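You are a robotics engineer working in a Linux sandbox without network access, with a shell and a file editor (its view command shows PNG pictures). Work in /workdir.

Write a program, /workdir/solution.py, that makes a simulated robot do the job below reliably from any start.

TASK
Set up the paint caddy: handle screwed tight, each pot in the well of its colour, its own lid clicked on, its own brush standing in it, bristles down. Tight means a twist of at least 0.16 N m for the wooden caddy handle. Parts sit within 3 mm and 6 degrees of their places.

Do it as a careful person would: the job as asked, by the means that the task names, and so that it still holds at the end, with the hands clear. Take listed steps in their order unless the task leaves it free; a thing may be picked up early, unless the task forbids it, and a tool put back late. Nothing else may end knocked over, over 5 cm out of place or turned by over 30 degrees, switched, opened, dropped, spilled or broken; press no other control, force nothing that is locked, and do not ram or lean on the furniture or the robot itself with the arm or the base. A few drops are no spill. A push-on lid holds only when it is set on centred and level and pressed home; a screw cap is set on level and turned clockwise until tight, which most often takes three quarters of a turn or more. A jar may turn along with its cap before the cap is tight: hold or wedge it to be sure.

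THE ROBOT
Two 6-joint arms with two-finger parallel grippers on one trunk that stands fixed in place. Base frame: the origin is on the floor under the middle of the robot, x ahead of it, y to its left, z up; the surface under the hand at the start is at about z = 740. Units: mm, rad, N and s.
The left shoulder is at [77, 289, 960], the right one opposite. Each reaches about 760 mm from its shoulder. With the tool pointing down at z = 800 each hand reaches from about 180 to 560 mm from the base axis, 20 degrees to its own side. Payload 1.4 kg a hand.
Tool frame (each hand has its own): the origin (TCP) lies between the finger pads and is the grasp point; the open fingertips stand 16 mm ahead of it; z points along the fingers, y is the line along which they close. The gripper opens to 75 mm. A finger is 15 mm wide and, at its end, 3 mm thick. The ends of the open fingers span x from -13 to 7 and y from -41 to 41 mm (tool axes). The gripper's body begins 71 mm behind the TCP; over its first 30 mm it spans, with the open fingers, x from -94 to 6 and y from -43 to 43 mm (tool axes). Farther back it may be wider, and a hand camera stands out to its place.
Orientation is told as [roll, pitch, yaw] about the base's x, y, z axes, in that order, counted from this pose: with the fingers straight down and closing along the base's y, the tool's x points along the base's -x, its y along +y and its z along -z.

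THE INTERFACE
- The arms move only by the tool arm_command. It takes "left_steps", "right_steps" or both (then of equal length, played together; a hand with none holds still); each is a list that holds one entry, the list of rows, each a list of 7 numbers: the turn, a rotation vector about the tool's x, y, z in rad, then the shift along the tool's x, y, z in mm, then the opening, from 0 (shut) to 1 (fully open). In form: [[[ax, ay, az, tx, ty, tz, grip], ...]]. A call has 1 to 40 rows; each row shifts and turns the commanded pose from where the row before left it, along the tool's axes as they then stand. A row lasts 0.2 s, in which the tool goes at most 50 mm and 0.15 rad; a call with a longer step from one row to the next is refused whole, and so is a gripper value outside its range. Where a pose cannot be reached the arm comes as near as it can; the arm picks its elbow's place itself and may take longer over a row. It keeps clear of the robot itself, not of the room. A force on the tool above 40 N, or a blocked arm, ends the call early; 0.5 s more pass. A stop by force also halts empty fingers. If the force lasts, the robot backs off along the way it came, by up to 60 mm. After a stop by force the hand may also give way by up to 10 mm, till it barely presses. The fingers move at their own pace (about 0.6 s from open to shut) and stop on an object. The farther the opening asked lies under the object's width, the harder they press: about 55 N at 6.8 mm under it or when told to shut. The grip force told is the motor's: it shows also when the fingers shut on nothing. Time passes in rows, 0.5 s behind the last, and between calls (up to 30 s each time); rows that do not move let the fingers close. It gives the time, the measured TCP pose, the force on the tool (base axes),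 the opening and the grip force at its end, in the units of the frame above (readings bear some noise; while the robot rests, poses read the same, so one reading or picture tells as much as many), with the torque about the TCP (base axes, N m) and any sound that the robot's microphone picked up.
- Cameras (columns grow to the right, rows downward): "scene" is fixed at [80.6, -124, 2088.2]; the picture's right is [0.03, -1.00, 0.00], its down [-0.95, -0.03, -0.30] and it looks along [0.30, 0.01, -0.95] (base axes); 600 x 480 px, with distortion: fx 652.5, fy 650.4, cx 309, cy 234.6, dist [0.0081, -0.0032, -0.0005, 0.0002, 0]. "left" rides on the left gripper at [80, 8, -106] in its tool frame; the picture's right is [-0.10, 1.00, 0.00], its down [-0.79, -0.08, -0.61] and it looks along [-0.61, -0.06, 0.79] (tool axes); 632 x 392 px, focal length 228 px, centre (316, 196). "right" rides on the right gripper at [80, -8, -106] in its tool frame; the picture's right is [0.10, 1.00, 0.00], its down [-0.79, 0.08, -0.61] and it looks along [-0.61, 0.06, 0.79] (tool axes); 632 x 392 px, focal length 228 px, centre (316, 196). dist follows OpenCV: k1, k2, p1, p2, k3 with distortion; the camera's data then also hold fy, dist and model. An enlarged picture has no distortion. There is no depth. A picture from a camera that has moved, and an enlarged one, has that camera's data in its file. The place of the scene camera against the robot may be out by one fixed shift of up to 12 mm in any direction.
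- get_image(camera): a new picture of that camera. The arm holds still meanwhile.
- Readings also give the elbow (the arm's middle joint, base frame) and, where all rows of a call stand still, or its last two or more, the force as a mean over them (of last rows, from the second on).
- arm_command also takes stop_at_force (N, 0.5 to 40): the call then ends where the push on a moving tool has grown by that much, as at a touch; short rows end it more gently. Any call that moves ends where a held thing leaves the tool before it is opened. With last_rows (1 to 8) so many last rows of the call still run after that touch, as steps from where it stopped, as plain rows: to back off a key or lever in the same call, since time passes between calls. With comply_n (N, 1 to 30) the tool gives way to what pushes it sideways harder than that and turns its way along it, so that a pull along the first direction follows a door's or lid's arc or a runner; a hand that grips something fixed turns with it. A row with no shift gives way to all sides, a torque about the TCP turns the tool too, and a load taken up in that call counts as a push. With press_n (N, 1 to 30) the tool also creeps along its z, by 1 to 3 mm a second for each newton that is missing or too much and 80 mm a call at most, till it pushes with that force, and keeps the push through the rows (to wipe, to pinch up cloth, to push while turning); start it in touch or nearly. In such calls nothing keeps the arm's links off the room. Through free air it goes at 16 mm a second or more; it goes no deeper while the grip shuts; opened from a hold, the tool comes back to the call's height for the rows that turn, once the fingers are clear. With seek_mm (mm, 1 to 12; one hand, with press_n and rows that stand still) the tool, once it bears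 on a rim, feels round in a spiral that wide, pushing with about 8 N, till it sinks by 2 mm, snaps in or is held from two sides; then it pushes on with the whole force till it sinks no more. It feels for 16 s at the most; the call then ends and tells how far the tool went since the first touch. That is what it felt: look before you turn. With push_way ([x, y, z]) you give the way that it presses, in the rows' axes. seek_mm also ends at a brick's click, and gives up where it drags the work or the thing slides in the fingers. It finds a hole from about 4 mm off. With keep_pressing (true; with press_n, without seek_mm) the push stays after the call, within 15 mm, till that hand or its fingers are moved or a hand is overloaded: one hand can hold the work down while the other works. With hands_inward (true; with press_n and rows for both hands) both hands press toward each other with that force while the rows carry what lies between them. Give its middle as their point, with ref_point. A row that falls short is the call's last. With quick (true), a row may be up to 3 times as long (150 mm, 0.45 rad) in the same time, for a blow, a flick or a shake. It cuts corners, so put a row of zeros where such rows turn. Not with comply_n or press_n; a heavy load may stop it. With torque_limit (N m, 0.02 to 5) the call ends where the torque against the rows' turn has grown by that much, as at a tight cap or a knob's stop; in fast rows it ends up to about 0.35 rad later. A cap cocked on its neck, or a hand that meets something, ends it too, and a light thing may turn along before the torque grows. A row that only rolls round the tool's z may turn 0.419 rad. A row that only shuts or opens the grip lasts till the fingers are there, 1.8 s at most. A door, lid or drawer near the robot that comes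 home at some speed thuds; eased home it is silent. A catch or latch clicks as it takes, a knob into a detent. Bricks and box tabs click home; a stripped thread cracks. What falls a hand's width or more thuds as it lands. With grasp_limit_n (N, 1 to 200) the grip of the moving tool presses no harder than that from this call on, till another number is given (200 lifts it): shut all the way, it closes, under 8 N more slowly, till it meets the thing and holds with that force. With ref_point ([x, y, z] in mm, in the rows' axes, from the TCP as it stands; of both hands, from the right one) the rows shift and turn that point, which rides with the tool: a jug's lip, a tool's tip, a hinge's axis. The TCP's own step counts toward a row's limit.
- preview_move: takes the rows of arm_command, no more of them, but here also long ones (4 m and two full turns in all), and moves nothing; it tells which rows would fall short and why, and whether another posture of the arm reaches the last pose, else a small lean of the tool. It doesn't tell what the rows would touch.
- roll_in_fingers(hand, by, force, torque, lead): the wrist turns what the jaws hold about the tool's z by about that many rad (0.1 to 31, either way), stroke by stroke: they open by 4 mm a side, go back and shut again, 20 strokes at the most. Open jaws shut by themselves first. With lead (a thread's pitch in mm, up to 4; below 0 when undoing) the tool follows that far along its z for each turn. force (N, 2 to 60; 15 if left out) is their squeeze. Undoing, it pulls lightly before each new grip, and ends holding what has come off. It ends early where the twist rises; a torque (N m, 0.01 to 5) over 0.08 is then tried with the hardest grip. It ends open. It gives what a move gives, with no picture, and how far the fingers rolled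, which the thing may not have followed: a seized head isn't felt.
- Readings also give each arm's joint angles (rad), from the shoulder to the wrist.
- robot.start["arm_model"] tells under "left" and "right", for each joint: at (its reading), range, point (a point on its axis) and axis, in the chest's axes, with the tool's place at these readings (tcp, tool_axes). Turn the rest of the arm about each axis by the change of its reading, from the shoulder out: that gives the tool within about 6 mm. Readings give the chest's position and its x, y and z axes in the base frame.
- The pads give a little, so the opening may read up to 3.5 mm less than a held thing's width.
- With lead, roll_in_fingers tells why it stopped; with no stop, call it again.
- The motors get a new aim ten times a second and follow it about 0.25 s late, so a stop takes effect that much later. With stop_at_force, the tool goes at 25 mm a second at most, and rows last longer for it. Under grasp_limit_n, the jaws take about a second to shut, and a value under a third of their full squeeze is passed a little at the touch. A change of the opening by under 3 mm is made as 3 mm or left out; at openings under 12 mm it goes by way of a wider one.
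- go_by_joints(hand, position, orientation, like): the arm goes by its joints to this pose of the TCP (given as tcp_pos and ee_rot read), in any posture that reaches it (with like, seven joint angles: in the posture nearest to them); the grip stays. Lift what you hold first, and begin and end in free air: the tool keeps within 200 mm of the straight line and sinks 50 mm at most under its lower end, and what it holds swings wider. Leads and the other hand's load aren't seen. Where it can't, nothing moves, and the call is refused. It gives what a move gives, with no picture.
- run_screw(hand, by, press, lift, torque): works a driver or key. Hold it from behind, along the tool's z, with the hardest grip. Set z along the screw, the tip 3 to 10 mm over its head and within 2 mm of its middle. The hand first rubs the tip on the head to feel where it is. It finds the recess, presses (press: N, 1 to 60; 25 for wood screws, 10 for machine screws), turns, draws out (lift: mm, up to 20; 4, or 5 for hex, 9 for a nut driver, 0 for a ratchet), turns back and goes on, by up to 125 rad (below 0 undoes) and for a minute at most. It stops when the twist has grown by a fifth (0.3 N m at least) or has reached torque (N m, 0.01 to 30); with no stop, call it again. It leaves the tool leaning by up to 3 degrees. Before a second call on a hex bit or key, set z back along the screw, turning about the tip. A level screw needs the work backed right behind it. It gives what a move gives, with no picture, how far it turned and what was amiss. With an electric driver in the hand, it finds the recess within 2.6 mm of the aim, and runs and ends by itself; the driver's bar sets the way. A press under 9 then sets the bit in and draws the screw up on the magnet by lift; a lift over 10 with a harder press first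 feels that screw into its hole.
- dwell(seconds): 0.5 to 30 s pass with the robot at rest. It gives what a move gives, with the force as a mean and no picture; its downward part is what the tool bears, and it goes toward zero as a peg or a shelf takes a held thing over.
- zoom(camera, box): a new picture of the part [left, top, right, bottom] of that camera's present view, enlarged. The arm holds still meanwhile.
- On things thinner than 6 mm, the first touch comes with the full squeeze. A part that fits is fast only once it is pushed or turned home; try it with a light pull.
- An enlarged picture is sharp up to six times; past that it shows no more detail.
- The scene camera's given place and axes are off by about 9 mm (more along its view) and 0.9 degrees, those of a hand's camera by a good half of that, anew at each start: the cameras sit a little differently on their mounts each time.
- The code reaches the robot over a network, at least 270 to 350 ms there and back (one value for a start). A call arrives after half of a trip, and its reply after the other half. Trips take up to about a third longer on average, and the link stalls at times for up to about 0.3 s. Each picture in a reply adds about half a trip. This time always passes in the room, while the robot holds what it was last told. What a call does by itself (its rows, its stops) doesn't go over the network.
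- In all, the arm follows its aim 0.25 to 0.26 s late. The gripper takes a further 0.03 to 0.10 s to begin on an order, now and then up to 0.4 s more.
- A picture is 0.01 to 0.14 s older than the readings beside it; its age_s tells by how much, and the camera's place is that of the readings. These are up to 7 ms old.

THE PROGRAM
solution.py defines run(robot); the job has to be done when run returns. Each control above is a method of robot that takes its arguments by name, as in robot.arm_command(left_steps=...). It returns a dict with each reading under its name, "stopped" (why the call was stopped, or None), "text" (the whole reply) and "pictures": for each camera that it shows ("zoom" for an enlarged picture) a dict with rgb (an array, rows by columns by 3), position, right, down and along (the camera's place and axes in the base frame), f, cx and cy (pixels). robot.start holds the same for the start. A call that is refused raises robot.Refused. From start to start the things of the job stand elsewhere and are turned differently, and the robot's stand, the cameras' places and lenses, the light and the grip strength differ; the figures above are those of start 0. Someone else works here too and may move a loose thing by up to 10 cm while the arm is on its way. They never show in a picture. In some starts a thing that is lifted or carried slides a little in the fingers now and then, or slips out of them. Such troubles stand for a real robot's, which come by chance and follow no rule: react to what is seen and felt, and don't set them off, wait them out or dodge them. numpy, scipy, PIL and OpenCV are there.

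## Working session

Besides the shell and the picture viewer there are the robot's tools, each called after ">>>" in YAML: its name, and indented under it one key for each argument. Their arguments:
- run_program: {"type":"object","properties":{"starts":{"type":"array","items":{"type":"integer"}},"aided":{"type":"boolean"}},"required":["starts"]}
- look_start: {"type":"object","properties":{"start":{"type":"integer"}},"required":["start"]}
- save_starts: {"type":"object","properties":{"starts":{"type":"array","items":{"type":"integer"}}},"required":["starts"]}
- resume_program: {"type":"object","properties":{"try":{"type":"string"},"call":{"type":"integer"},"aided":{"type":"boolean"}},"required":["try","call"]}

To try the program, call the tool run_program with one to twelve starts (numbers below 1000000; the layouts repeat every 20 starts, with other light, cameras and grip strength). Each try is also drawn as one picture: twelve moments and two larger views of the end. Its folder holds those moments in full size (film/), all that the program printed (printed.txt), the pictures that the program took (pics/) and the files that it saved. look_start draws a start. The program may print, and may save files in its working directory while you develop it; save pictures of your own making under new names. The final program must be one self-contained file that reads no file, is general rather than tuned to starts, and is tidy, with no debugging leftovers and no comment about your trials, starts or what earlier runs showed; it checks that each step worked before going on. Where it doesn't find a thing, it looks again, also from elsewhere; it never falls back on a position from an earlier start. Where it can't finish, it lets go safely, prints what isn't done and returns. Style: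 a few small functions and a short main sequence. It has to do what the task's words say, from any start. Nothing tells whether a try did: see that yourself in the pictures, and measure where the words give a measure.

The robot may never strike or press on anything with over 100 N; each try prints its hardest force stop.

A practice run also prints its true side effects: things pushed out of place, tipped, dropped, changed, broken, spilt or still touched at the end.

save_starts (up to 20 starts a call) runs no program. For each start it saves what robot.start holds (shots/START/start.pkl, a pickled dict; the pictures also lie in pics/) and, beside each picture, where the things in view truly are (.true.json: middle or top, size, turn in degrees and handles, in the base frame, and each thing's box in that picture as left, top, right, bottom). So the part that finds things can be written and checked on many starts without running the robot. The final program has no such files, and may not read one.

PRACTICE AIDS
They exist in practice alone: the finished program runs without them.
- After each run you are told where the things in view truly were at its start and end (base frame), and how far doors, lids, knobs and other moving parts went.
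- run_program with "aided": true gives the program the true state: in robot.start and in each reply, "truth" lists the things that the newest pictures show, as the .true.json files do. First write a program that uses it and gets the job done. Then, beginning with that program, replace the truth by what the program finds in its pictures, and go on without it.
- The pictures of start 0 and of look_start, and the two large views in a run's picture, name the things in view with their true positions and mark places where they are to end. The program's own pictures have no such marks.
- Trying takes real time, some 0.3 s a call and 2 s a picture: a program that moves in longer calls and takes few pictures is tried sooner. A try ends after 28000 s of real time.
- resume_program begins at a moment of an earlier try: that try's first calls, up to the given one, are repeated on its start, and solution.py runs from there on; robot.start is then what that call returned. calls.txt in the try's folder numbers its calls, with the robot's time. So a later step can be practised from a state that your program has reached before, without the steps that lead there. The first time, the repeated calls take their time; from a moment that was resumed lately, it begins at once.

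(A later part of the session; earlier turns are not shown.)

```bash
cd /workdir && cat src/p5_cal.py src/p5_survey.py
```

```text
# ---------------------------------------------------------------- looking and calibrating

def look(arm, points=None):
    """A view from the hand's camera, enlarged on these points if any are given."""
    if points is None:
        picture = arm.robot.get_image(camera=arm.side)["pictures"][arm.side]
    else:
        u = arm.lens.pixels(apply(inv(arm.tool @ arm.eye), points))
        size = np.array(arm.lens.free.shape[::-1])
        low, high = np.clip(u.min(0), 0, size), np.clip(u.max(0), 0, size)
        half = (size - 0.01) * np.clip(((high - low) / size).max(), 0.2, 1) / 2
        middle = np.clip((low + high) / 2, half, size - half)
        box = np.r_[middle - half, middle + half].tolist()
        picture = arm.robot.zoom(camera=arm.side, box=box)["pictures"]["zoom"]
    q = inverse(arm.side, camera_pose(picture) @ inv(arm.mount)) + arm.slack
    view = View(picture, arm.at(q) @ arm.eye, None if points is None else arm.white)
    view.q, view.tool, arm.white = q, arm.at(q), view.white
    view.free[view.cover([apply(view.tool, h) for h in hand_hulls(arm.width)], arm.doubt * view.f[0] / 130)] = 0
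    return view


def fan(arm):
    """Poses high over the arm's half of the table, from which its camera sweeps it."""
    s = SIDES[arm.side]
    return [tool_pose([x, y * s, 980], yaw * s, tilt) for x, y, yaw, tilt in
            ((270, 480, -0.9, 0), (280, 450, 0.3, 0), (400, 520, 0.6, 0.3), (490, 400, 0, 0.5), (400, 300, 0, 0.15),
             (490, 100, -0.2, 0.5), (380, 100, -0.3, 0.15), (280, 100, -0.4, 0), (260, 150, -1.4, 0), (260, 130, 0.9, 0))]


def parking(arm):
    s = SIDES[arm.side]
    return tool_pose([240, 500 * s, 1040], 0.7 * s, 0.3)


def spot_caddy(world, view, anywhere):
    """Search a view for the caddy, near its last place or anywhere, and fit it freely."""
    caddy = world.caddy
    if anywhere:
        guess = caddy.search(view, (480, view.T[1, 3]), (220, 420), np.radians(np.arange(0, 360, 8)), (0.92, 1.08))
    else:
        yaws = np.arctan2(caddy.pose[1, 0], caddy.pose[0, 0]) + np.linspace(-0.2, 0.2, 7)
        guess = caddy.search(view, caddy.pose[:3, 3], (110, 110), yaws, (0.88, 1, 1.14))
    return Fit(caddy, [view], guess, [30] * 3 + [0.1] * 3, 20)


def find_caddy(world, arm):
    for T in np.roll(fan(arm), -4, 0):
        arm.swing(T)
        view = look(arm)
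        fit = spot_caddy(world, view, True)
        shot(view, 'find: %d %.2f' % (fit.count, fit.share), [fit], [(world.caddy, fit.pose)])  # DEV
        if fit.good(130, 0.75):
            world.caddy.pose = levelled(fit.pose)
            return
    if world.caddy.pose is None:
        raise Trouble("the caddy is not to be seen")


def solve_errors(arm, sightings, caddy, freedom):
    """Fit the arm's errors, and the caddy's place on the table as far as it is free, to the sightings.

    A sighting holds joint readings, the caddy in the camera's frame and its covariance.
    """
    Q, seen, covariances = (np.array(column) for column in zip(*sightings))
    spread = np.r_[[0.03, 0.015, 0.015, 0.05, 0.05, 0.05], [7] * 3, [0.006] * 3, 0.2, [10, 10, 15], [0.015] * 2,
                   np.array([100, 100, 0.3]) * freedom]

    def placed(x):
        return nudged(caddy, [x[18], x[19], 0, 0, 0, x[20]])

    def misses(x, dq=0):
        return difference(seen, inv(arm.at(Q + dq, x[:18]) @ nudged(arm.mount, x[6:12])) @ placed(x))

    x = np.r_[arm.errors, 0, 0, 0]
    loose = np.stack([misses(x, dq) - misses(x) for dq in np.eye(6) * 0.001], -1)
    weights = inv(np.linalg.cholesky(2 * covariances + loose @ loose.swapaxes(1, 2)))
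    for _ in range(4):
        miss, J = jacobian(lambda x: np.r_[(weights @ misses(x)[..., None]).ravel(), x / spread], x, spread * 1e-3)
        x = x - spread * np.linalg.lstsq(J * spread, miss, rcond=None)[0]
    arm.errors = x[:18]
    return placed(x), norm(miss[:-len(x)].reshape(-1, 6), axis=1)


def calibration_poses(arm, caddy, count):
    """Poses high over the table from which the caddy is in view, as unlike each other as can be."""
    rng, n, aim = np.random.default_rng(0), 8000, caddy.pose[:3, 3]
    places = rng.uniform([220, aim[1] - 350, 940], [520, aim[1] + 350, 1020], (n, 3))
    T = tool_pose(places, rng.uniform(-2, 2, n), rng.uniform(-0.4, 0.9, n)) @ pose(about(0, rng.uniform(-0.5, 0.5, n)))
    T = T[(arm.room(T) > 0.08) & (T[:, 1, 3] * SIDES[arm.side] > -150)]
    corners = apply(caddy.pose, [[x, y, 0] for x in (-150, 0, 150) for y in (-45, 45)])
    u = arm.lens.pixels(apply(inv(T @ arm.eye), corners))
    inside = ((u > [30, 15]) & (u < [600, 150])).all(-1).sum(-1)
    eye = (T @ arm.eye)[:, :3, 3]
    keep = (inside >= 4) & (eye[:, 2] > 970) & (unit(eye - aim)[:, 2] > 0.45) & (eye[:, 0] > 170)
    T, q, near = T[keep], arm.joints(T[keep]), 1 - norm(eye[keep] - aim, axis=1) / 1000
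    chosen = [int(np.argmax(near))]
    while len(chosen) < count:
        chosen.append(int(np.argmax(norm(q[:, None] - q[chosen], axis=2).min(1) * near)))
    return T[[chosen[0]] + sorted(chosen[1:], key=lambda i: q[i, 5])]


def sight_caddy(world, arm):
    """Look at the caddy from many poses, fitting the arm's errors on the way."""
    for attempt in range(3):
        if attempt or world.caddy.pose is None:
            find_caddy(world, arm)
        sightings = []
        for T in calibration_poses(arm, world.caddy, 11):
            arm.swing(T)
            view = look(arm)
            fit = spot_caddy(world, view, False)
            shot(view, 'cal: %d %.2f' % (fit.count, fit.share), [fit], [(world.caddy, fit.pose)])  # DEV
            if fit.good(90, 0.75):
                sightings.append((view.q, inv(view.T) @ fit.pose, fit.covariance))
                world.caddy.pose, misses = solve_errors(arm, sightings, world.caddy.pose, 1)
        print('cal', arm.side, misses, world.caddy.pose[:2, 3], np.degrees(arm.errors[:6]), arm.errors[6:9], arm.errors[12:16], np.degrees(arm.errors[16:]))  # DEV
        if len(sightings) >= 6 and max(misses) < 5:
            arm.swing(parking(arm))
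            return sightings, world.caddy.pose
    raise Trouble(f"the {arm.side} arm could not be calibrated")


def calibrate(world):
    """Calibrate both arms in one frame. The first makes sure that the caddy stayed where it was."""
    left, right = world.arms
    for arm in world.arms:
        arm.swing(parking(arm))
    for _ in range(3):
        (first, A), (second, B) = sight_caddy(world, left), sight_caddy(world, right)
        for arm, sightings in ((left, first), (right, second)):
            world.caddy.pose, _ = solve_errors(arm, sightings, nudged(A, difference(A, B) / 2), 1e-4)
            arm.doubt = 1
        left.swing(calibration_poses(left, world.caddy, 1)[0])
        fit = spot_caddy(world, look(left), False)
        left.swing(parking(left))
        print('check', fit.count, fit.share, difference(world.caddy.pose, fit.pose))  # DEV
        if fit.good(90, 0.75) and norm(fit.pose[:2, 3] - world.caddy.pose[:2, 3]) < 6:
            return
    raise Trouble("the caddy does not keep still")


def make_arms(robot):
    arms = [Arm(robot, side) for side in SIDES]
    for arm in arms:
        arm.lens, arm.doubt = View(robot.start["pictures"][arm.side], np.eye(4)), 12
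        arm.white = arm.lens.white
    return arms


# ---------------------------------------------------------------- finding things

CELL = 4.0
LEVELS = TABLE + np.array([7, 17, 37, 55, 90, 135])
GRID = np.stack(np.meshgrid(np.arange(100, 860, CELL), np.arange(-760, 860, CELL), LEVELS), -1)


def lying(part, middle, yaw):
    R = about(2, yaw) @ about(1, -np.pi / 2)
    return pose(R, [*middle[:2], TABLE + part.profile[:, 1].max()]) @ pose(p=-UP * part.length / 2)


def upright(T):
    return T[2, 2] > 0.9


def grounded(thing, T, guess):
    """The pose nearest to T in which the thing rests as it does in the guess."""
    if thing.kind == "block":
        return shifted(levelled(T), UP * (Block.HEIGHT - Caddy.HEIGHT))
    middle = apply(T, UP * thing.length / 2)
    if abs(guess[2, 2]) > 0.9:
        return pose(guess[:3, :3], [*middle[:2], guess[2, 3]])
    return lying(thing, middle, np.arctan2(-T[1, 2], -T[0, 2]))


def rests(thing, fallen):
    """The poses in which a thing may rest over the origin of the table."""
    yaws = np.radians(np.arange(0, 360, 12))
    if thing.kind == "block":
        return pose(about(2, yaws / 2), UP * (TABLE + thing.HEIGHT))
    standing = [pose(p=UP * (TABLE + 8 * (thing.kind == "brush")))]
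    return standing + [lying(thing, (0, 0), yaw) for yaw in yaws if fallen or thing.kind == "handle"]


def play(thing, T, across):
    """How far a resting thing may be off along and about its own axes."""
    if abs(T[2, 2]) > 0.9:
        return np.array([across, across, 1, 0.01, 0.01, 0.1 * isinstance(thing, Box)])
    level = 1 - abs(T[2, :3])
    return np.r_[1 + across * level, 0.15 - 0.12 * level[:2], 0]


def evidence(views, tint, known):
    """How much each point of the grid looks like this tint, in the views that show it."""
    total, weight = np.zeros((2, *GRID.shape[:3]))
    for view in views:
        free = view.free * ~view.cover([thing.hull() for thing in known], 1)
        u = view.pixels(GRID).reshape(len(GRID), -1, 2)
        seen = sample(free, u).reshape(total.shape) * (400 / norm(GRID - view.T[:3, 3], axis=-1)) ** 2
        total += seen * sample(view.map(tint), u).reshape(total.shape)
        weight += seen
    return np.float32(total / (weight + 0.2))


def locate(thing, views, known, fallen=False):
    """The pose at which a thing best fills the evidence of its tint and fits the views, or None."""
    volume, half = evidence(views, thing.tint, known) ** 2, 28
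    near = np.stack(np.meshgrid(*[np.arange(-half, half + 1) * CELL] * 2, LEVELS), -1)
    scores = []
    for T in rests(thing, fallen):
        depth = thing.painted(apply(inv(T), near))
        inside, around = depth < -1, (depth > 4) & (depth < 22)
        stencil = np.float32(inside / inside.sum() - around / around.sum())
        scores.append(sum(cv2.matchTemplate(volume[..., k], stencil[..., k], cv2.TM_CCORR) for k in range(len(LEVELS))))
    scores, fits = np.array(scores), []
    for _ in range(3):
        k, j, i = np.unravel_index(np.argmax(scores), scores.shape)
        if scores[k, j, i] < 0.15:
            break
        guess = shifted(rests(thing, fallen)[k], GRID[j + half, i + half, 0] * [1, 1, 0])
        nearest = sorted(views, key=lambda view: norm(view.T[:3, 3] - guess[:3, 3]))[:6]
        fits.append(Fit(thing, nearest, guess, play(thing, guess, 8), 10, known))
        fits[-1].pose = grounded(thing, fits[-1].pose, guess)
        fits[-1].score = scores[k, j, i]  # DEV
        scores[:, max(j - 6, 0):j + 7, max(i - 6, 0):i + 7] = 0
    if not fits or not fits[0].good(30, 0.8): print('locate', thing.name, [(round(float(f.score), 2), f.count, round(float(f.share), 2)) for f in fits])  # DEV
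    fits = [fit for fit in fits if fit.good(30, 0.6)]
    return max(fits, key=lambda fit: fit.count * fit.share).pose if fits else None


def park(world, arm):
    if norm(arm.tool[:3, 3] - parking(arm)[:3, 3]) > 20:
        travel(world, arm, parking(arm))
        arm.anchor()


def sweep(world):
    """Views of the whole table."""
    views = []
    for arm in sorted(world.arms, key=lambda arm: arm is not world.active):
        park(world, arm)
    for arm in world.arms:
        arm.opening = 75.0
        for T in fan(arm):
            travel(world, arm, T)
            views.append(look(arm))
        park(world, arm)
    return views


def locate_caddy(world, views):
    caddy, guess = world.caddy, levelled(world.caddy.pose)
    for view in sorted(views, key=lambda view: abs(view.T[1, 3] - caddy.pose[1, 3])):
        world.set_caddy(guess)
        fit = Fit(caddy, views, guess, play(caddy, guess, 8), 10, world.seated)
        if fit.good(150, 0.7):
            return world.set_caddy(fit.pose)
        guess = levelled(spot_caddy(world, view, True).pose)
    raise Trouble("the caddy is not to be seen")


def fit_in_place(world, part, views, others):
    return Fit(part, views, world.caddy.place(part), [2, 2, 4, 0.04, 0.04, 0], 6, others)


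def survey(world):
    """Look over the table and find everything."""
    world.surveyed = False
    views = sweep(world)
    pickle.dump([dump(v) for v in views], open('views%03d.pkl' % SPY[0].n, 'wb')); keep(world)  # DEV
    locate_caddy(world, views)
    for part in list(world.seated):
        fit = fit_in_place(world, part, views, [world.caddy, *world.seated])
        print('  seated', part.name, fit.count, round(fit.share, 2), difference(part.pose, fit.pose)[:3], tru(part))  # DEV
        if fit.visible > 40 and fit.share < 0.4:
            world.seated.remove(part)
    known = [world.caddy, *world.seated]
    for fallen in (False, True):
        for thing in (world.block, *world.brushes, *world.pots, *world.lids, world.handle):
            if thing in known:
                continue
            thing.pose = locate(thing, views, known, fallen)
            if thing.pose is not None:
                world.spots.append(thing.hull().mean(0)[:2])
            elif thing is not world.block and not fallen:
                fit = fit_in_place(world, thing, views, known)
                thing.pose = fit.pose if fit.good(40, 0.7) else None
            known += [thing] * (thing.pose is not None)
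            if thing.pose is not None: print('  found', thing.name, apply(thing.pose, UP * getattr(thing, 'length', 0) / 2), round(thing.pose[2, 2], 2), tru(thing))  # DEV
    world.spots += list(apply(world.caddy.pose, list(product((-150, -50, 50, 150), (-40, 40), [0])))[:, :2])
    world.surveyed = True
```

```bash
cd /workdir && cat src/p6_moves.py
```

```text
# ---------------------------------------------------------------- planning

GRIPS = {"pot": [(48, 6, 13), (53, 6, 13), (53, 10, 6)],      # height on the part, on the pad; room a side
         "lid": [(14, 6, 9.5), (14, 10, 9.5), (16, 11, 6)],
         "brush": [(122, 6, 12), (132, 6, 12), (128, 11, 6)],
         "handle": [(90, 6, 12), (50, 8, 9), (90, 11, 6), (50, 11, 5)]}
SQUEEZE = {"pot": 20, "lid": 30, "brush": 20, "handle": 30}
LIFT = {"pot": 45, "lid": 40, "brush": 60, "handle": 45}

Grasp = namedtuple("Grasp", "pose width room cost")             # pose: of the tool in the part's frame
Move = namedtuple("Move", "arm grasp take leave")               # take, leave: tool poses


def grasps(part):
    """The ways to hold a part, but for a turn about its axis."""
    found = []
    for rank, (height, depth, room) in enumerate(GRIPS[part.kind]):
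        width = 2 * part.radius(height)
        balls = hand_balls("left", width + 5)
        for tilt in np.radians(np.arange(-135, 136, 7.5)):
            G = tool_pose(UP * height, 0, tilt) @ pose(p=[3, 0, -depth])
            if (part.depth(apply(G, balls[:, :3])) - balls[:, 3]).min() > 0.5:
                found.append(Grasp(G, width, room, 1.5 * rank + 5 * abs(tilt - 0.25)))
    return found


def opening_for(part, at, width, room=4.5):
    """How far the fingers open to pass over a part at this pose and reach a grip of this width."""
    return min((2 * part.profile[:, 1].max() if abs(at[2, 2]) > 0.5 else width) + 2 * room, 75)


def rate(world, arm, part, at, G, opening):
    """Of all turns of the tool pose G about the part at pose `at`, the best and its merit."""
    lift = UP * LIFT[part.kind]
    T = at @ pose(about(2, np.radians(np.arange(0, 360, 6)))) @ G
    room = np.minimum(arm.room(T), arm.room(shifted(T, lift)))
    usable = (room > 0.04) & ((T @ arm.eye)[:, 2, 3] > TABLE + 20)
    if not usable.any():
        return -np.inf, None
    T, room = T[usable], room[usable]
    gap = np.full(len(T), np.inf)
    for share in (0, 0.4, 1):
        clear = gap > 1.5
        if clear.any():
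            gap[clear] = np.minimum(gap[clear], world.gap(arm, shifted(T[clear], lift * share), opening, [part]))
    merit = np.where(gap > 1.5, np.minimum(gap, 12) + 25 * np.minimum(room, 0.3), -np.inf)
    merit -= 0.5 * abs(arm.joints(T)[:, 5])
    return merit.max(), T[np.argmax(merit)]


def choices(world, part, at, end, among=None):
    """The usable holds at one end of a move ("taking" or "leaving"): {(arm, grasp number): (merit, tool pose)}."""
    options, found = grasps(part), {}
    for arm, k in among if among is not None else product(world.arms, range(len(options))):
        opening = opening_for(part, at, options[k].width, options[k].room if end == "taking" else 4.5)
        merit, T = rate(world, arm, part, at, options[k].pose, opening)
        if merit > -np.inf:
            found[arm, k] = merit - 0.6 * options[k].cost, T
    return found


def best_move(part, takes, leaves):
    """The best move by a grasp that serves at both ends, or None."""
    both = {key: (takes[key][0], leaves[key][0]) for key in takes if key in leaves}
    if both:
        key = max(both, key=lambda key: min(both[key]) + 0.3 * sum(both[key]))
        return Move(key[0], grasps(part)[key[1]], takes[key][1], leaves[key][1])


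def last_holds(world, part):
    """The holds with which a part can be put in its place."""
    if part is not world.handle:
        return choices(world, part, world.caddy.place(part), "leaving")
    merits = {}
    for arm, (k, grasp) in product(world.arms, enumerate(grasps(part))):
        run = stroke(world, arm, grasp.pose) if grasp.width > 30 else []
        if len(run):
            merits[arm, k] = min(len(run), 20) - 2 * grasp.cost, run[0]
    return dict(sorted(merits.items(), key=lambda item: -item[1][0])[:1])


def next_move(world, part, direct):
    """The next move toward the part's place and the pose of its stop on the table, if it needs one."""
    takes, leaves = choices(world, part, part.pose, "taking"), last_holds(world, part)
    if not takes or not leaves:
        return None
    if direct and best_move(part, takes, leaves):
        return best_move(part, takes, leaves), None
    spots, onward = free_spots(world, part), dict(leaves)
    for stop in [pose(p=spot) for spot in spots if part.kind != "brush"]:
        if choices(world, part, stop, "taking", leaves):
            sets = choices(world, part, stop, "leaving")
            if best_move(part, takes, sets):
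                return best_move(part, takes, sets), stop
            onward.update(sets)
    for spot, yaw in product(spots, np.radians([180, 135, 225, 90, 270, 0, 45, 315])):
        stop = lying(part, spot, yaw)
        move = not upright(part.pose) and best_move(part, takes, choices(world, part, stop, "leaving", takes))
        if move and choices(world, part, stop, "taking", onward):
            return move, stop
    return None


def stranded(world, part):
    """Whether a part would be hard to take once those before it are in place."""
    earlier = world.parts[:world.parts.index(part)]
    poses = [other.pose for other in earlier]
    for other in earlier:
        other.pose = world.caddy.place(other)
    takes = choices(world, part, part.pose, "taking")
    for other, T in zip(earlier, poses):
        other.pose = T
    return len(takes) < 2


def blocker(world, part):
    """A lid or bare pot without which this part could be moved."""
    fixed = [part] + [thing for lid, pot in zip(world.lids, world.pots) if lid in world.seated for thing in (lid, pot)]
    movable = [other for other in world.pots + world.lids if other not in fixed and other.pose is not None]
    ends = np.array([part.pose[:3, 3], world.caddy.place(part)[:3, 3]])
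    for other in sorted(movable, key=lambda other: other.distance(ends).min())[:4]:
        T, other.pose = other.pose, None
        way = next_move(world, part, True)
        other.pose = T
        if way and next_move(world, other, False):
            return other
    raise Trouble(f"there is no way to move the {part.name}")


def travel(world, arm, T):
    """Take the hand and its load to T by the lowest way that is clear."""
    start, end = arm.q + arm.slack, arm.joints(T)
    shoulder = np.array([60, 300 * SIDES[arm.side], 0])

    def raised(T, height):
        inward = unit((shoulder - T[:3, 3]) * [1, 1, 0]) * max(height - 40, 0) * 0.4
        return np.clip(arm.joints(shifted(T, UP * height + inward)), LOW + 0.03, HIGH - 0.03)

    def tightness(path):
        tools = arm.at(path)
        gap = world.gap(arm, tools, max(arm.opening, arm.width), [arm.load])
        if arm.load:
            points = apply(tools, arm.load.hull(arm.held))
            gap = np.minimum(gap, np.minimum(world.clearance(points, 0, [arm.load]), points[..., 2].min(-1) - TABLE))
        away = [norm(tools[:, :3, 3] - tools[k, :3, 3], axis=1) for k in (0, -1)]
        slope = 0.1 if world.surveyed else 0.6
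        need = np.minimum.reduce([gap[0] - 2 + slope * away[0], gap[-1] - 2 + slope * away[1], 18 + 0 * gap])
        return (need - gap).max()

    ways = []
    for first, second in ((0, 0), (40, 40), (0, 80), (80, 0), (80, 80), (140, 60), (60, 140), (140, 140), (200, 200), (270, 270)):
        stops = [start, raised(arm.tool, first), raised(T, second), end]
        path = np.vstack([start] + [np.linspace(a, b, int(abs(b - a).max() / 0.05) + 2)[1:]
                                    for a, b in zip(stops, stops[1:]) if abs(b - a).max() > 0.003])
        ways.append((tightness(path), path))
        if ways[-1][0] <= 0:
            break
    tight, path = min(ways, key=lambda way: way[0])
    if tight > 0: print('tight way', arm.side, round(tight, 1))  # DEV
    if tight > 15 and world.surveyed:
        raise Trouble("no clear way")
    world.active = arm
    arm.follow(np.vstack([path[1:3], path[4:-3:2], path[-2:]]))


def carrying(tool, held, goal):
    """The tool pose nearest to this one that puts a held part at goal."""
    axis = (tool @ held)[:3, 2]
    turn = unit(np.cross(axis, goal[:3, 2])) * np.arccos(np.clip(axis @ goal[:3, 2], -1, 1))
    T = pose(rot(turn)) @ tool
    return shifted(T, goal[:3, 3] - (T @ held)[:3, 3])


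def free_spots(world, part):
    """Places on the table with room around them, those that both arms reach well first."""
    grid = np.stack(np.meshgrid(np.arange(290, 560, 20.0), np.arange(-400, 401, 20.0), [TABLE + 10]), -1).reshape(-1, 3)
    table = cv2.convexHull(np.float32(world.spots)[:, :2].copy())
    grid = grid[[cv2.pointPolygonTest(table, (x, y), True) > -25 for x, y, _ in grid]]
    room = np.min([thing.distance(grid) for thing in world.things() if thing is not part], 0)
    merit = 3 * np.minimum(room, 95) - 0.5 * norm(grid[:, :2] - [340, 0.4 * world.caddy.pose[1, 3]], axis=1)
    spots = []
    for k in np.argsort(-merit):
        if room[k] > 45 and all(norm(grid[k, :2] - spot[:2]) > 50 for spot in spots):
            spots.append(grid[k] - 10 * UP)
    return spots[:8]


def stroke(world, arm, G):
    """The longest clockwise run of tool poses around the seated handle, 5 degrees apart, for a hold G."""
    T = pose(about(2, np.radians(np.arange(350, -350, -5))), world.caddy.place(world.handle)[:3, 3]) @ G
    free = np.minimum(arm.room(T), arm.room(shifted(T, UP * 45))) > 0.07
    if free.any():
        free[free] = world.gap(arm, T[free], 60, [world.handle]) > 8
    run = max(np.split(np.arange(len(T)), np.flatnonzero(np.diff(free)) + 1), key=lambda run: free[run].sum())
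    spare = max(len(run) - 21, 0) // 2
    return T[run[spare:len(run) - spare]] if free[run].sum() > 5 else []
```

```bash
cd /workdir && cat src/p7_steps.py src/p8_main.py; cat dev/aid.py dev/build.sh dev/brief.py dev/off.py dev/show.py; ls runs
```

```text
# ---------------------------------------------------------------- handling

# Heights of a part over its place: hovering, the stops on the way down, the most at which it is in.
DESCENT = {"handle": (21, [10], 10), "pot": (29, [16, 1], 6), "lid": (15, [4], 5.5), "brush": (89, [60, 30, 3], 12)}
TRIALS = [(0, 0)] * 3 + [(1.5, 0), (-1.5, 0), (0, 1.5), (0, -1.5)] * 2 + [(3, 0), (-3, 0)]      # mm off the aim


def around(thing, margin):
    return np.vstack([thing.hull() + margin * way for way in np.r_[np.eye(3), -np.eye(3)]])


def sight(world, arm, part):
    """Measure where a resting part is."""
    view = look(arm, around(part, 14))
    fit = Fit(part, [view], part.pose, play(part, part.pose, 6), 10, world.things())
    shot(view, 'see %s: %d %.2f' % (part.name, fit.count, fit.share), [fit], [(part, fit.pose)])  # DEV
    print('see', part.name, fit.count, round(fit.share, 2), difference(part.pose, fit.pose)[:3], apply(fit.pose, [0, 0, part.length / 2]), tru(part))  # DEV
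    if not fit.good(20, 0.6):
        raise Trouble(f"the {part.name} is not where it was")
    part.pose = fit.pose


def sight_load(world, arm, view):
    """Measure how the part sits in the fingers: as it was gripped, unless it has slid. Tells if it was seen."""
    part, guess, spread = arm.load, view.tool @ arm.gripped, np.array([1.5, 1.5, 1.5, 0.02, 0.02, 0])
    fit = Fit(part, [view], guess, spread, 5, world.things())
    if not fit.good(25, 0.8) or norm(difference(guess, fit.pose)[:5] / spread[:5]) > 3:
        slid = max((Fit(part, [view], guess, wide * spread, 4 * wide, world.things()) for wide in (3, 6)),
                   key=lambda fit: fit.count)
        print('  slid?', fit.count, round(fit.share, 2), difference(guess, fit.pose)[:5] / spread[:5], slid.count, round(slid.share, 2))  # DEV
        if slid.good(1.15 * fit.count + 3, 0.65):
            fit, arm.gripped = slid, inv(view.tool) @ slid.pose
    d = difference(guess, fit.pose)  # DEV
    shot(view, 'held %s: %d %.2f' % (part.name, fit.count, fit.share), [fit], [(part, fit.pose)])  # DEV
    print('held', part.name, fit.count, round(fit.share, 2), d[:3], np.degrees(d[3:5]), apply(fit.pose, [0, 0, part.length / 2]), round(np.degrees(np.arccos(fit.pose[2, 2])), 1), tru(part))  # DEV
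    if fit.good(15, 0.45):
        part.pose, arm.held = fit.pose, inv(view.tool) @ fit.pose
    return fit.good(15, 0.45)


def sight_caddy_again(world, views):
    caddy = world.caddy
    fit = Fit(caddy, views, levelled(caddy.pose), [4, 4, 1, 0.004, 0.004, 0.03], 8, world.things())
    shot(views[0], 'caddy: %d %.2f' % (fit.count, fit.share), [fit], [(caddy, fit.pose)])  # DEV
    print('caddy', fit.count, round(fit.share, 2), difference(caddy.pose, fit.pose)[:3], fit.pose[:3, 3], ypr(fit.pose), tru(caddy))  # DEV
    if fit.good(40, 0.6):
        world.set_caddy(fit.pose)
    elif fit.visible > 60:
        raise Trouble("the caddy is not where it was")


def measure(world, arm):
    """Look at the load and at its place together. Returns the place."""
    part = arm.load
    seat = world.caddy.place(part)
    entry = apply(seat, ellipse(0, 0, 36, 36, 8)[0] + UP * (DESCENT[part.kind][0] - 22))
    views = [look(arm), look(arm, np.vstack([around(part, 8), entry]))]
    if not sight_load(world, arm, views[1]):
        raise Trouble(f"the {part.name} is not seen in the fingers")
    sight_caddy_again(world, views)
    seat = world.caddy.place(part)
    if part.kind == "lid":
        pot = world.pots[COLOURS.index(part.tint)]
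        fit = Fit(pot, views[1:], pot.pose, [1, 1, 0.5, 0.01, 0.01, 0], 4, world.things())
        shot(views[1], 'pot: %d %.2f' % (fit.count, fit.share), [fit], [(pot, fit.pose)])  # DEV
        print('pot', fit.count, round(fit.share, 2), apply(fit.pose, UP * 62) - apply(pot.pose, UP * 62))  # DEV
        if fit.good(20, 0.6):
            seat = shifted(seat, (apply(fit.pose, UP * pot.length) - apply(pot.pose, UP * pot.length)) * [1, 1, 0])
    return seat


def take(world, part, move):
    """Look at a part from close by, grip it and lift it."""
    arm, lift = move.arm, UP * LIFT[part.kind]
    grip = inv(part.pose) @ move.take
    for other in world.arms:
        if other is not arm:
            park(world, other)
    arm.opening = wide = opening_for(part, part.pose, move.grasp.width, move.grasp.room)
    travel(world, arm, shifted(move.take, lift))
    sight(world, arm, part)
    arm.line(shifted(part.pose @ grip, 0.75 * lift), 5)
    sight(world, arm, part)
    T = part.pose @ grip
    if arm.room(T) < 0 or world.gap(arm, shifted(T, UP * (move.take - T)[2, 3]), arm.opening, [part]) < -2.5:
        raise Trouble(f"no room to take the {part.name}")
    arm.line(shifted(T, UP * 12), 6)
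    arm.line(T, 3)
    print('at', arm.tool[:3, 3] - T[:3, 3], arm.force)  # DEV
    if norm(arm.tool[:3, 3] - T[:3, 3]) > 3:
        arm.line(T, 3)
        print('at', arm.tool[:3, 3] - T[:3, 3], arm.force)  # DEV
    if norm(arm.tool[:3, 3] - T[:3, 3]) > 6:
        raise Trouble(f"the fingers did not get around the {part.name}")
    held = inv(arm.tool) @ part.pose
    arm.grip(0, grasp_limit_n=SQUEEZE[part.kind])
    print('width', arm.width)  # DEV
    if not -5 < arm.width - move.grasp.width < 3:
        arm.grip(wide)
        raise Trouble(f"the fingers missed the {part.name}")
    arm.load = part
    arm.held = arm.gripped = shifted(held, [0, (inv(T) @ part.pose - held)[1, 3], 0])
    arm.line(shifted(T, lift), 8)
    sight_load(world, arm, look(arm, around(part, 12)))


def let_go(world, arm):
    """Open the fingers, rise, and make sure that the part stays."""
    part = arm.load
    arm.press(arm.tool, 0)
    arm.load = None
    arm.grip(opening_for(part, part.pose, arm.width, 5.5))
    arm.line(shifted(arm.tool, UP * LIFT[part.kind]), 6)


def set_down(world, arm, stop, T):
    part = arm.load
    travel(world, arm, shifted(T, UP * 35))
    sight_load(world, arm, look(arm, around(part, 12)))
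    T = carrying(arm.tool, arm.held, stop)
    arm.line(shifted(T, UP * 8), 5)
    arm.line(shifted(T, -UP), 2)
    arm.press(T, 2)
    print('set', arm.tool[:3, 3] - T[:3, 3], arm.force)  # DEV
    let_go(world, arm)
    part.pose = grounded(part, part.pose, stop)
    sight(world, arm, part)
    part.pose = grounded(part, part.pose, stop)


def aim_at(world, arm):
    """The tool's pose with its load in place, measured from where it is."""
    T = carrying(arm.tool, arm.held, measure(world, arm))
    if arm.room(T) < 0 or world.gap(arm, T, arm.width + 6, [arm.load]) < -2:
        raise Trouble(f"the {arm.load.name} sits askew in the fingers")
    return T


def lower(arm, T, above, stops):
    """Lower the tool toward T by stages, no farther than it follows. Returns its height over T."""
    for start, stop in zip([above] + stops, stops):
        arm.follow(arm.joints(between(shifted(T, UP * start), shifted(T, UP * stop), 3)))
        print('down', stop, arm.tool[:3, 3] - T[:3, 3], arm.force)  # DEV
        if arm.tool[2, 3] - T[2, 3] > stop + 5:
            break
    arm.press(T, 3)
    print('press', arm.tool[:3, 3] - T[:3, 3], arm.force)  # DEV
    return arm.tool[2, 3] - T[2, 3]


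def click(arm, T):
    """Press the lid home. Tells if it was heard to snap."""
    arm.grip(0, grasp_limit_n=200)
    arm.heard = ""
    for push in (10, 16, 20, 24, 28, 32):
        arm.press(T, push)
        print('click', push, arm.tool[:3, 3] - T[:3, 3], arm.force, arm.heard)  # DEV
        if "snap" in arm.heard or "click" in arm.heard:
            return True
    return False


def insert(world, arm, T):
    """Lower the load into its place, trying anew where it lands on a rim."""
    part, strays = arm.load, []
    above, stops, most = DESCENT[part.kind]
    travel(world, arm, shifted(T, UP * (above + 14)))
    T = aim_at(world, arm)
    ahead = unit((T[:3, 3] - (T @ arm.eye)[:3, 3]) * [1, 1, 0])
    for along, aside in TRIALS:
        offset = along * ahead + aside * np.cross(UP, ahead) - np.sum(strays, 0) / (len(strays) + 1)
        top, hover = (shifted(T, offset + UP * height) for height in (above + 9, above))
        arm.follow(arm.joints(np.concatenate([between(arm.tool, top, 5), between(top, hover, 3)])))
        strays.append((arm.tool - hover)[:3, 3] * [1, 1, 0])
        print('   stray', strays[-1], offset)  # DEV
        T = aim_at(world, arm)
        offset = along * ahead + aside * np.cross(UP, ahead) - np.sum(strays, 0) / (len(strays) + 1)
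        if lower(arm, shifted(T, offset), above, stops) < most and (part.kind != "lid" or click(arm, shifted(T, offset))):
            return T
    raise Trouble(f"the {part.name} does not go in")


def turn_once(arm, arc, running):
    """One stroke, in a grip light enough to slip. Where the twist rises, a firm nudge tells if it is tight."""
    twists = []
    for piece in np.array_split(np.arange(1, len(arc) - 1), (len(arc) - 2) // 3):
        arm.follow(arm.joints(arc[piece]), 5)
        twists.append(arm.twist)
        if arm.twist - np.median(running) > 0.12:
            arm.grip(0, grasp_limit_n=40)
            arm.follow(arm.joints(between(arc[piece[-1]], arc[piece[-1] + 1], turn=0.03)), 9)
            print('nudge', np.round(np.array(twists) * 100), arm.twist)  # DEV
            if arm.twist - np.median(running) > 0.24:
                return True
            arm.grip(0, grasp_limit_n=20)
        running.append(twists[-1])
    print('stroke', np.round(np.array(twists) * 100), arm.tool[:3, 3] - arc[-2][:3, 3], arm.force, arm.width)  # DEV
    return False


def screw(world, arm, T, steps):
    """Turn the handle clockwise from T, stroke by stroke, until it is tight."""
    handle, held, running = world.handle, arm.held, [0.08]
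    arm.load = None
    for count in range(int(450 / steps) + 2):
        seat = world.caddy.place(handle)
        T, axis = carrying(T, held, shifted(seat, UP * 3)), pose(p=seat[:3, 3])
        arc = axis @ pose(about(2, np.radians(-5 * np.arange(steps)))) @ inv(axis) @ T
        if count:
            arm.settle(T)
        arm.grip(0, grasp_limit_n=20)
        if not 30 < arm.width < 39:
            raise Trouble("the fingers missed the handle")
        if turn_once(arm, arc, running):
            arm.load = handle
            return
        arm.press(arc[-2], 0)
        arm.grip(56)
        arm.follow(arm.joints(np.concatenate([arc[-2::-2], [T]])))
        handle.pose = shifted(seat, UP * 2)
        sight_caddy_again(world, [look(arm)])
        print('   ', tru(handle))  # DEV
    raise Trouble("the handle does not get tight")


def check(world, arm, part):
    """Make sure by sight that a part sits in its place."""
    part.pose = world.caddy.place(part)
    views = [look(arm), look(arm, around(part, 14))]
    sight_caddy_again(world, views)
    seat = world.caddy.place(part)
    fit = Fit(part, views[1:], seat, [2, 2, 3, 0.04, 0.04, 0], 6, world.things())
    shot(views[1], 'check %s: %d %.2f' % (part.name, fit.count, fit.share), [fit], [(part, fit.pose)])  # DEV
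    d = difference(seat, fit.pose); print('CHECK', part.name, fit.count, round(fit.share, 2), d[:3], np.degrees(d[3:5]), tru(part))  # DEV
    if not fit.good(15, 0.5):
        raise Trouble(f"the {part.name} is not in its place")


def deliver(world, arm):
    """Put the load in its place and make it fast."""
    part = arm.load
    if part is world.handle:
        run = stroke(world, arm, inv(arm.held))
        T = run[0] if len(run) else None
    else:
        _, T = rate(world, arm, part, world.caddy.place(part), inv(arm.held), arm.width + 9)
    if T is None:
        raise Trouble(f"no room to place the {part.name}")
    T = insert(world, arm, T)
    if part.kind == "handle":
        screw(world, arm, T, len(run))
    if part.kind == "lid":
        click(arm, T)
    world.seated.append(part)
    let_go(world, arm)
    check(world, arm, part)


def advance(world, part, direct=True):
    """Move a part once: to its place if allowed and possible, else to a better spot on the table."""
    keep(world)  # DEV
    if part.pose is None:
        raise Trouble(f"the {part.name} is not to be seen")
    way = next_move(world, part, direct)
    if way is None:
        advance(world, blocker(world, part), False)
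        way = next_move(world, part, direct and part.kind == "handle")
    if way is None:
        raise Trouble(f"there is no way to move the {part.name}")
    move, stop = way
    print('=====', part.name, move.arm.side, 'tilt', np.degrees(np.arccos(-move.take[2, 2])).round(), 'stop', stop if stop is None else stop[:3, 3])  # DEV
    if part in world.seated:
        world.seated.remove(part)
    take(world, part, move)
    if stop is None:
        deliver(world, move.arm)
    else:
        set_down(world, move.arm, stop, move.leave)


def put_down(world, arm):
    """Free the hand by setting its load on the table, as it is held."""
    part, options = arm.load, []
    for spot in free_spots(world, part):
        stops = [pose(p=spot)] * (part.kind != "brush") + [lying(part, spot, yaw) for yaw in np.arange(8) * np.pi / 4]
        for stop in stops:
            merit, T = rate(world, arm, part, stop, inv(arm.held), opening_for(part, stop, arm.width))
            options.append((merit + 30 * upright(stop), stop, T))
    merit, stop, T = max(options, key=lambda option: option[0])
    if T is None:
        raise Trouble(f"there is nowhere to put the {part.name} down")
    set_down(world, arm, stop, T)


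def back_off(world):
    """After a setback, get the hand that was at work empty and clear."""
    arm = world.active
    if arm.load and arm.width < 2 * arm.load.profile[:, 1].min() - 5:
        arm.load = None
    if arm.load:
        arm.line(shifted(arm.tool, UP * (20 + 60 * (arm.load.kind == "brush"))), 5)
        put_down(world, arm)
    elif arm.tool[2, 3] < 930:
        arm.grip(max(arm.opening, arm.width + 11))
        arm.line(shifted(arm.tool, UP * 45), 6)


# ---------------------------------------------------------------- the job

def assemble(world):
    """Bring forward what would get hemmed in, then put every part in its place, in order."""
    for part in world.pots + world.lids:
        if part not in world.seated and part.pose is not None and stranded(world, part):
            advance(world, part, False)
    for _ in range(30):
        todo = [part for part in world.parts if part not in world.seated]
        if todo:
            advance(world, todo[0])


def work(world, setbacks=10):
    """Look, assemble and look again, until a look finds everything in place."""
    for _ in range(setbacks):
        try:
            back_off(world)
            survey(world)
            if len(world.seated) == len(world.parts):
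                return
            assemble(world)
        except (Trouble, world.active.robot.Refused) as trouble:
            print("Setback:", trouble)
            _print("Setback:", trouble); keep(world)  # DEV


def run(robot):
    robot = Spy(robot)  # DEV
    world = World(make_arms(robot))
    try:
        calibrate(world)
        work(world)
    except (Trouble, robot.Refused) as trouble:
        print("Giving up:", trouble)
    _print("Not done:", [part.name for part in world.parts if part not in world.seated])

def true_name(p):
    if p.kind in ('caddy','block'): return {'caddy':'paint caddy','block':'brush block'}[p.kind]
    return {'handle':'wooden caddy handle','pot':p.tint+' paint pot','lid':p.tint+' funnel lid','brush':p.tint+' chubby brush'}[p.kind]
def from_truth(world,tr,only=None):
    t=tr['paint caddy'];world.caddy.pose=pose(about(2,np.radians(t['yaw'])),[*t['centre'][:2],772])
    if only: return
    t=tr['brush block'];world.block.pose=pose(about(2,np.radians(t['yaw'])),[*t['centre'][:2],788])
    for p in world.parts:
        t=tr[true_name(p)]
        R=about(2,np.radians(t['yaw']))@about(1,-np.radians(t['tilt'])) if t['tilt']>45 else np.eye(3)
        p.pose=pose(R,t['centre'])@pose(p=[0,0,-p.length/2])
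    world.spots=[p.pose[:3,3] for p in world.parts]+list(apply(world.caddy.pose,[[x,y,0] for x in(-150,-50,50,150) for y in(-40,40)]))+[apply(world.handle.pose,[0,0,100])]
    world.surveyed=True


import pickle, time
np.set_printoptions(precision=1,suppress=True,linewidth=200)
class Spy:
    def __init__(s,robot):
        SPY.append(s)
        s.r=robot;s.start=robot.start;s.Refused=robot.Refused;s.f=open('replies.txt','w');s.n=0;s.tr={t['name']:t for t in robot.start.get('truth',[])};s.last=robot.start
    def __getattr__(s,k):
        def call(**kw):
            r=getattr(s.r,k)(**kw);s.n+=1;s.last=r
            s.f.write('#%d %s %s\n%s\n'%(s.n,k,{a:(len(b[0]) if 'steps' in a else b) for a,b in kw.items()},r['text']));s.f.flush()
            for t in r.get('truth') or []: s.tr[t['name']]=t
            if r['stopped']: print('   STOPPED',r['stopped'])
            for l in r['text'].split('\n'):
                if l.startswith('heard') or 'reach' in l or 'short' in l: print('   !',l[:200])
            return r
        return call
SPY=[];SHOTS=[0]
_print=print
def print(*a):
    with open('log.txt','a') as f: _print('#%d'%(SPY[0].n if SPY else 0),*a,file=f)
if 'truth' in globals(): print=_print
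def shot(view,tag,fits=(),things=()):
    im=cv2.resize(np.clip(view.rgb/view.white*215,0,255).astype(np.uint8),None,fx=1.5,fy=1.5,interpolation=cv2.INTER_CUBIC)[:,:,::-1].copy()
    cv2.drawContours(im,cv2.findContours(np.uint8(cv2.resize(view.free,im.shape[1::-1])<.5),1,2)[0],-1,(255,0,0),1)
    P=lambda u:tuple(np.int32((u+.5)*1.5*8-4))
    for thing,T in things:
        _,p,_,_=thing.outline(apply(inv(T),view.T[:3,3]))
        for u in view.pixels(apply(T,p)): cv2.circle(im,P(u),10,(255,0,255),-1,cv2.LINE_AA,3)
    for f in fits:
        for v,p,u,a,w in f.seen:
            if v is view:
                for x in u: cv2.circle(im,P(x),7,(255,255,0),-1,cv2.LINE_AA,3)
    cv2.putText(im,tag,(5,22),0,.7,(0,255,255),2)
    if 'truth' in globals(): return im
    cv2.imwrite('d%03d_%s.jpg'%(SPY[0].n,tag.split(':')[0].replace(' ','_')),im)
def tru(p):
    t=SPY[0].tr.get(true_name(p))
    return t and (t['centre'],t['yaw'],t['tilt'])
VIEWS=[]
def dump(v): return dict(rgb=v.rgb,T=v.T,f=v.f,c=v.centre,white=v.white,tool=v.tool,free=v.free>0)
def ypr(T): return round(np.degrees(np.arctan2(T[1,0],T[0,0])),1)
def keep(world):
    pickle.dump(dict(poses={t.name:t.pose for t in [world.caddy,world.block,*world.parts]},spots=world.spots,seated=[p.name for p in world.seated],
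        arms=[{k:getattr(a,k) for k in ('errors','mount','q','slack','held','width','opening','white','doubt','commanded','aim','way','bias','push')}|dict(load=a.load and a.load.name) for a in world.arms],surveyed=world.surveyed),open('w%03d.pkl'%SPY[0].n,'wb'))
def restore(world,d):
    if isinstance(d,str): d=pickle.load(open(d,'rb'))
    by={t.name:t for t in [world.caddy,world.block,*world.parts]}
    for k,T in d['poses'].items(): by[k].pose=T
    world.spots=d['spots'];world.seated=[by[k] for k in d['seated']];world.surveyed=d['surveyed']
    for a,e in zip(world.arms,d['arms']):
        for k,v in e.items():
            if k=='load': a.load=v and by[v]
            elif k!='q' or 'truth' in globals(): setattr(a,k,v)

def resumed(robot):
    spy=Spy(robot);st=dict(robot.start);st['pictures']={s:spy.get_image(camera=s)['pictures'][s] for s in SIDES};spy.start=st;return spy
#!/bin/bash
cd /workdir/src; cat p[0-9]_*.py "$@" > ../solution.py; python3 -m py_compile ../solution.py
import sys,glob,re
for d in sorted(glob.glob('/workdir/runs/'+sys.argv[1]+'*')):
    print('##',d.split('/')[-1]);row=[];cur=None
    def flush():
        if cur: row.append('%s:%s'%(cur[0],cur[1]))
    for l in open(d+'/log.txt'):
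        n,_,t=l.rstrip().partition(' ')
        if t.startswith('====='):
            flush();w=t.split();cur=[n+w[1][0]+w[2][0].upper()+w[3][0]+w[5][:-2]+('' if w[7]=='None' else '^'),'']
        elif cur and t.startswith('press'): cur[1]+='p'
        elif cur and t.startswith('nudge'): cur[1]+='n'+t.split()[-1]
        elif cur and t.startswith('  slid'): cur[1]+='s'
        elif cur and t.startswith('tight way'): cur[1]+='T'+t.split()[-1]
        elif t.startswith('Setback') or t.startswith('Giving') or ('!' in t and 'snap' not in t and 'stopped' not in t): flush();cur=None;row.append('\n   '+n+' '+t[:110]+'\n')
    flush();print(' '.join(row))
import sys,pickle,glob,time;sys.path.insert(0,'/workdir/dev')
from lay import *
from view import *
for f in sorted(glob.glob('/workdir/src/p[0-9]_*.py')): exec(open(f).read())
np.set_printoptions(precision=2,suppress=True,linewidth=200)
exec(open('/workdir/dev/aid.py').read())
class R:
    def __init__(s,k): s.start=pickle.load(open(f'/workdir/shots/{k}/start.pkl','rb'))
def undump(d):
    v=View(dict(rgb=d['rgb'],f=d['f'][0],cx=d['c'][0]+.5,cy=d['c'][1]+.5),d['T'],d['white']);v.free=np.float32(d['free']);v.tool=d['tool'];return v
import sys,glob;sys.path.insert(0,'/workdir/dev')
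from view import *
import argparse
a=argparse.ArgumentParser();a.add_argument('run');a.add_argument('ids',nargs='*');a.add_argument('-c',type=int,default=2);a.add_argument('-s',type=float,default=.8);a=a.parse_args()
d=glob.glob('/workdir/runs/'+a.run+'*')[0]
fs=[f for i in a.ids for f in sorted(glob.glob(d+('/d%03d_*'%int(i) if i.isdigit() else '/'+i)))] if a.ids else sorted(glob.glob(d+'/d*.jpg'))
grid([cv2.imread(f) for f in fs],a.c,rgb=False,scale=a.s)
002_start1
003_start10
004_start1
005_start1
005_start21
005_start41
006_start3
007_start3
008_start3
009_start3
010_start0
011_start7
012_start2
013_start2
014_start2
015_start13
015_start14
015_start6
015_start8
016_start0
016_start10
016_start14
016_start24
016_start37
016_start9
017_start22
017_start43
018_start22
019_start22
020_start22
021_start22
021_start43
022_start45
023_start22
023_start43
024_start22
025_start22
026_start22
026_start43
026_start51
026_start55
027_start43
028_start43
029_start51
029_start55
029_start60
029_start66
029_start68
029_start69
```

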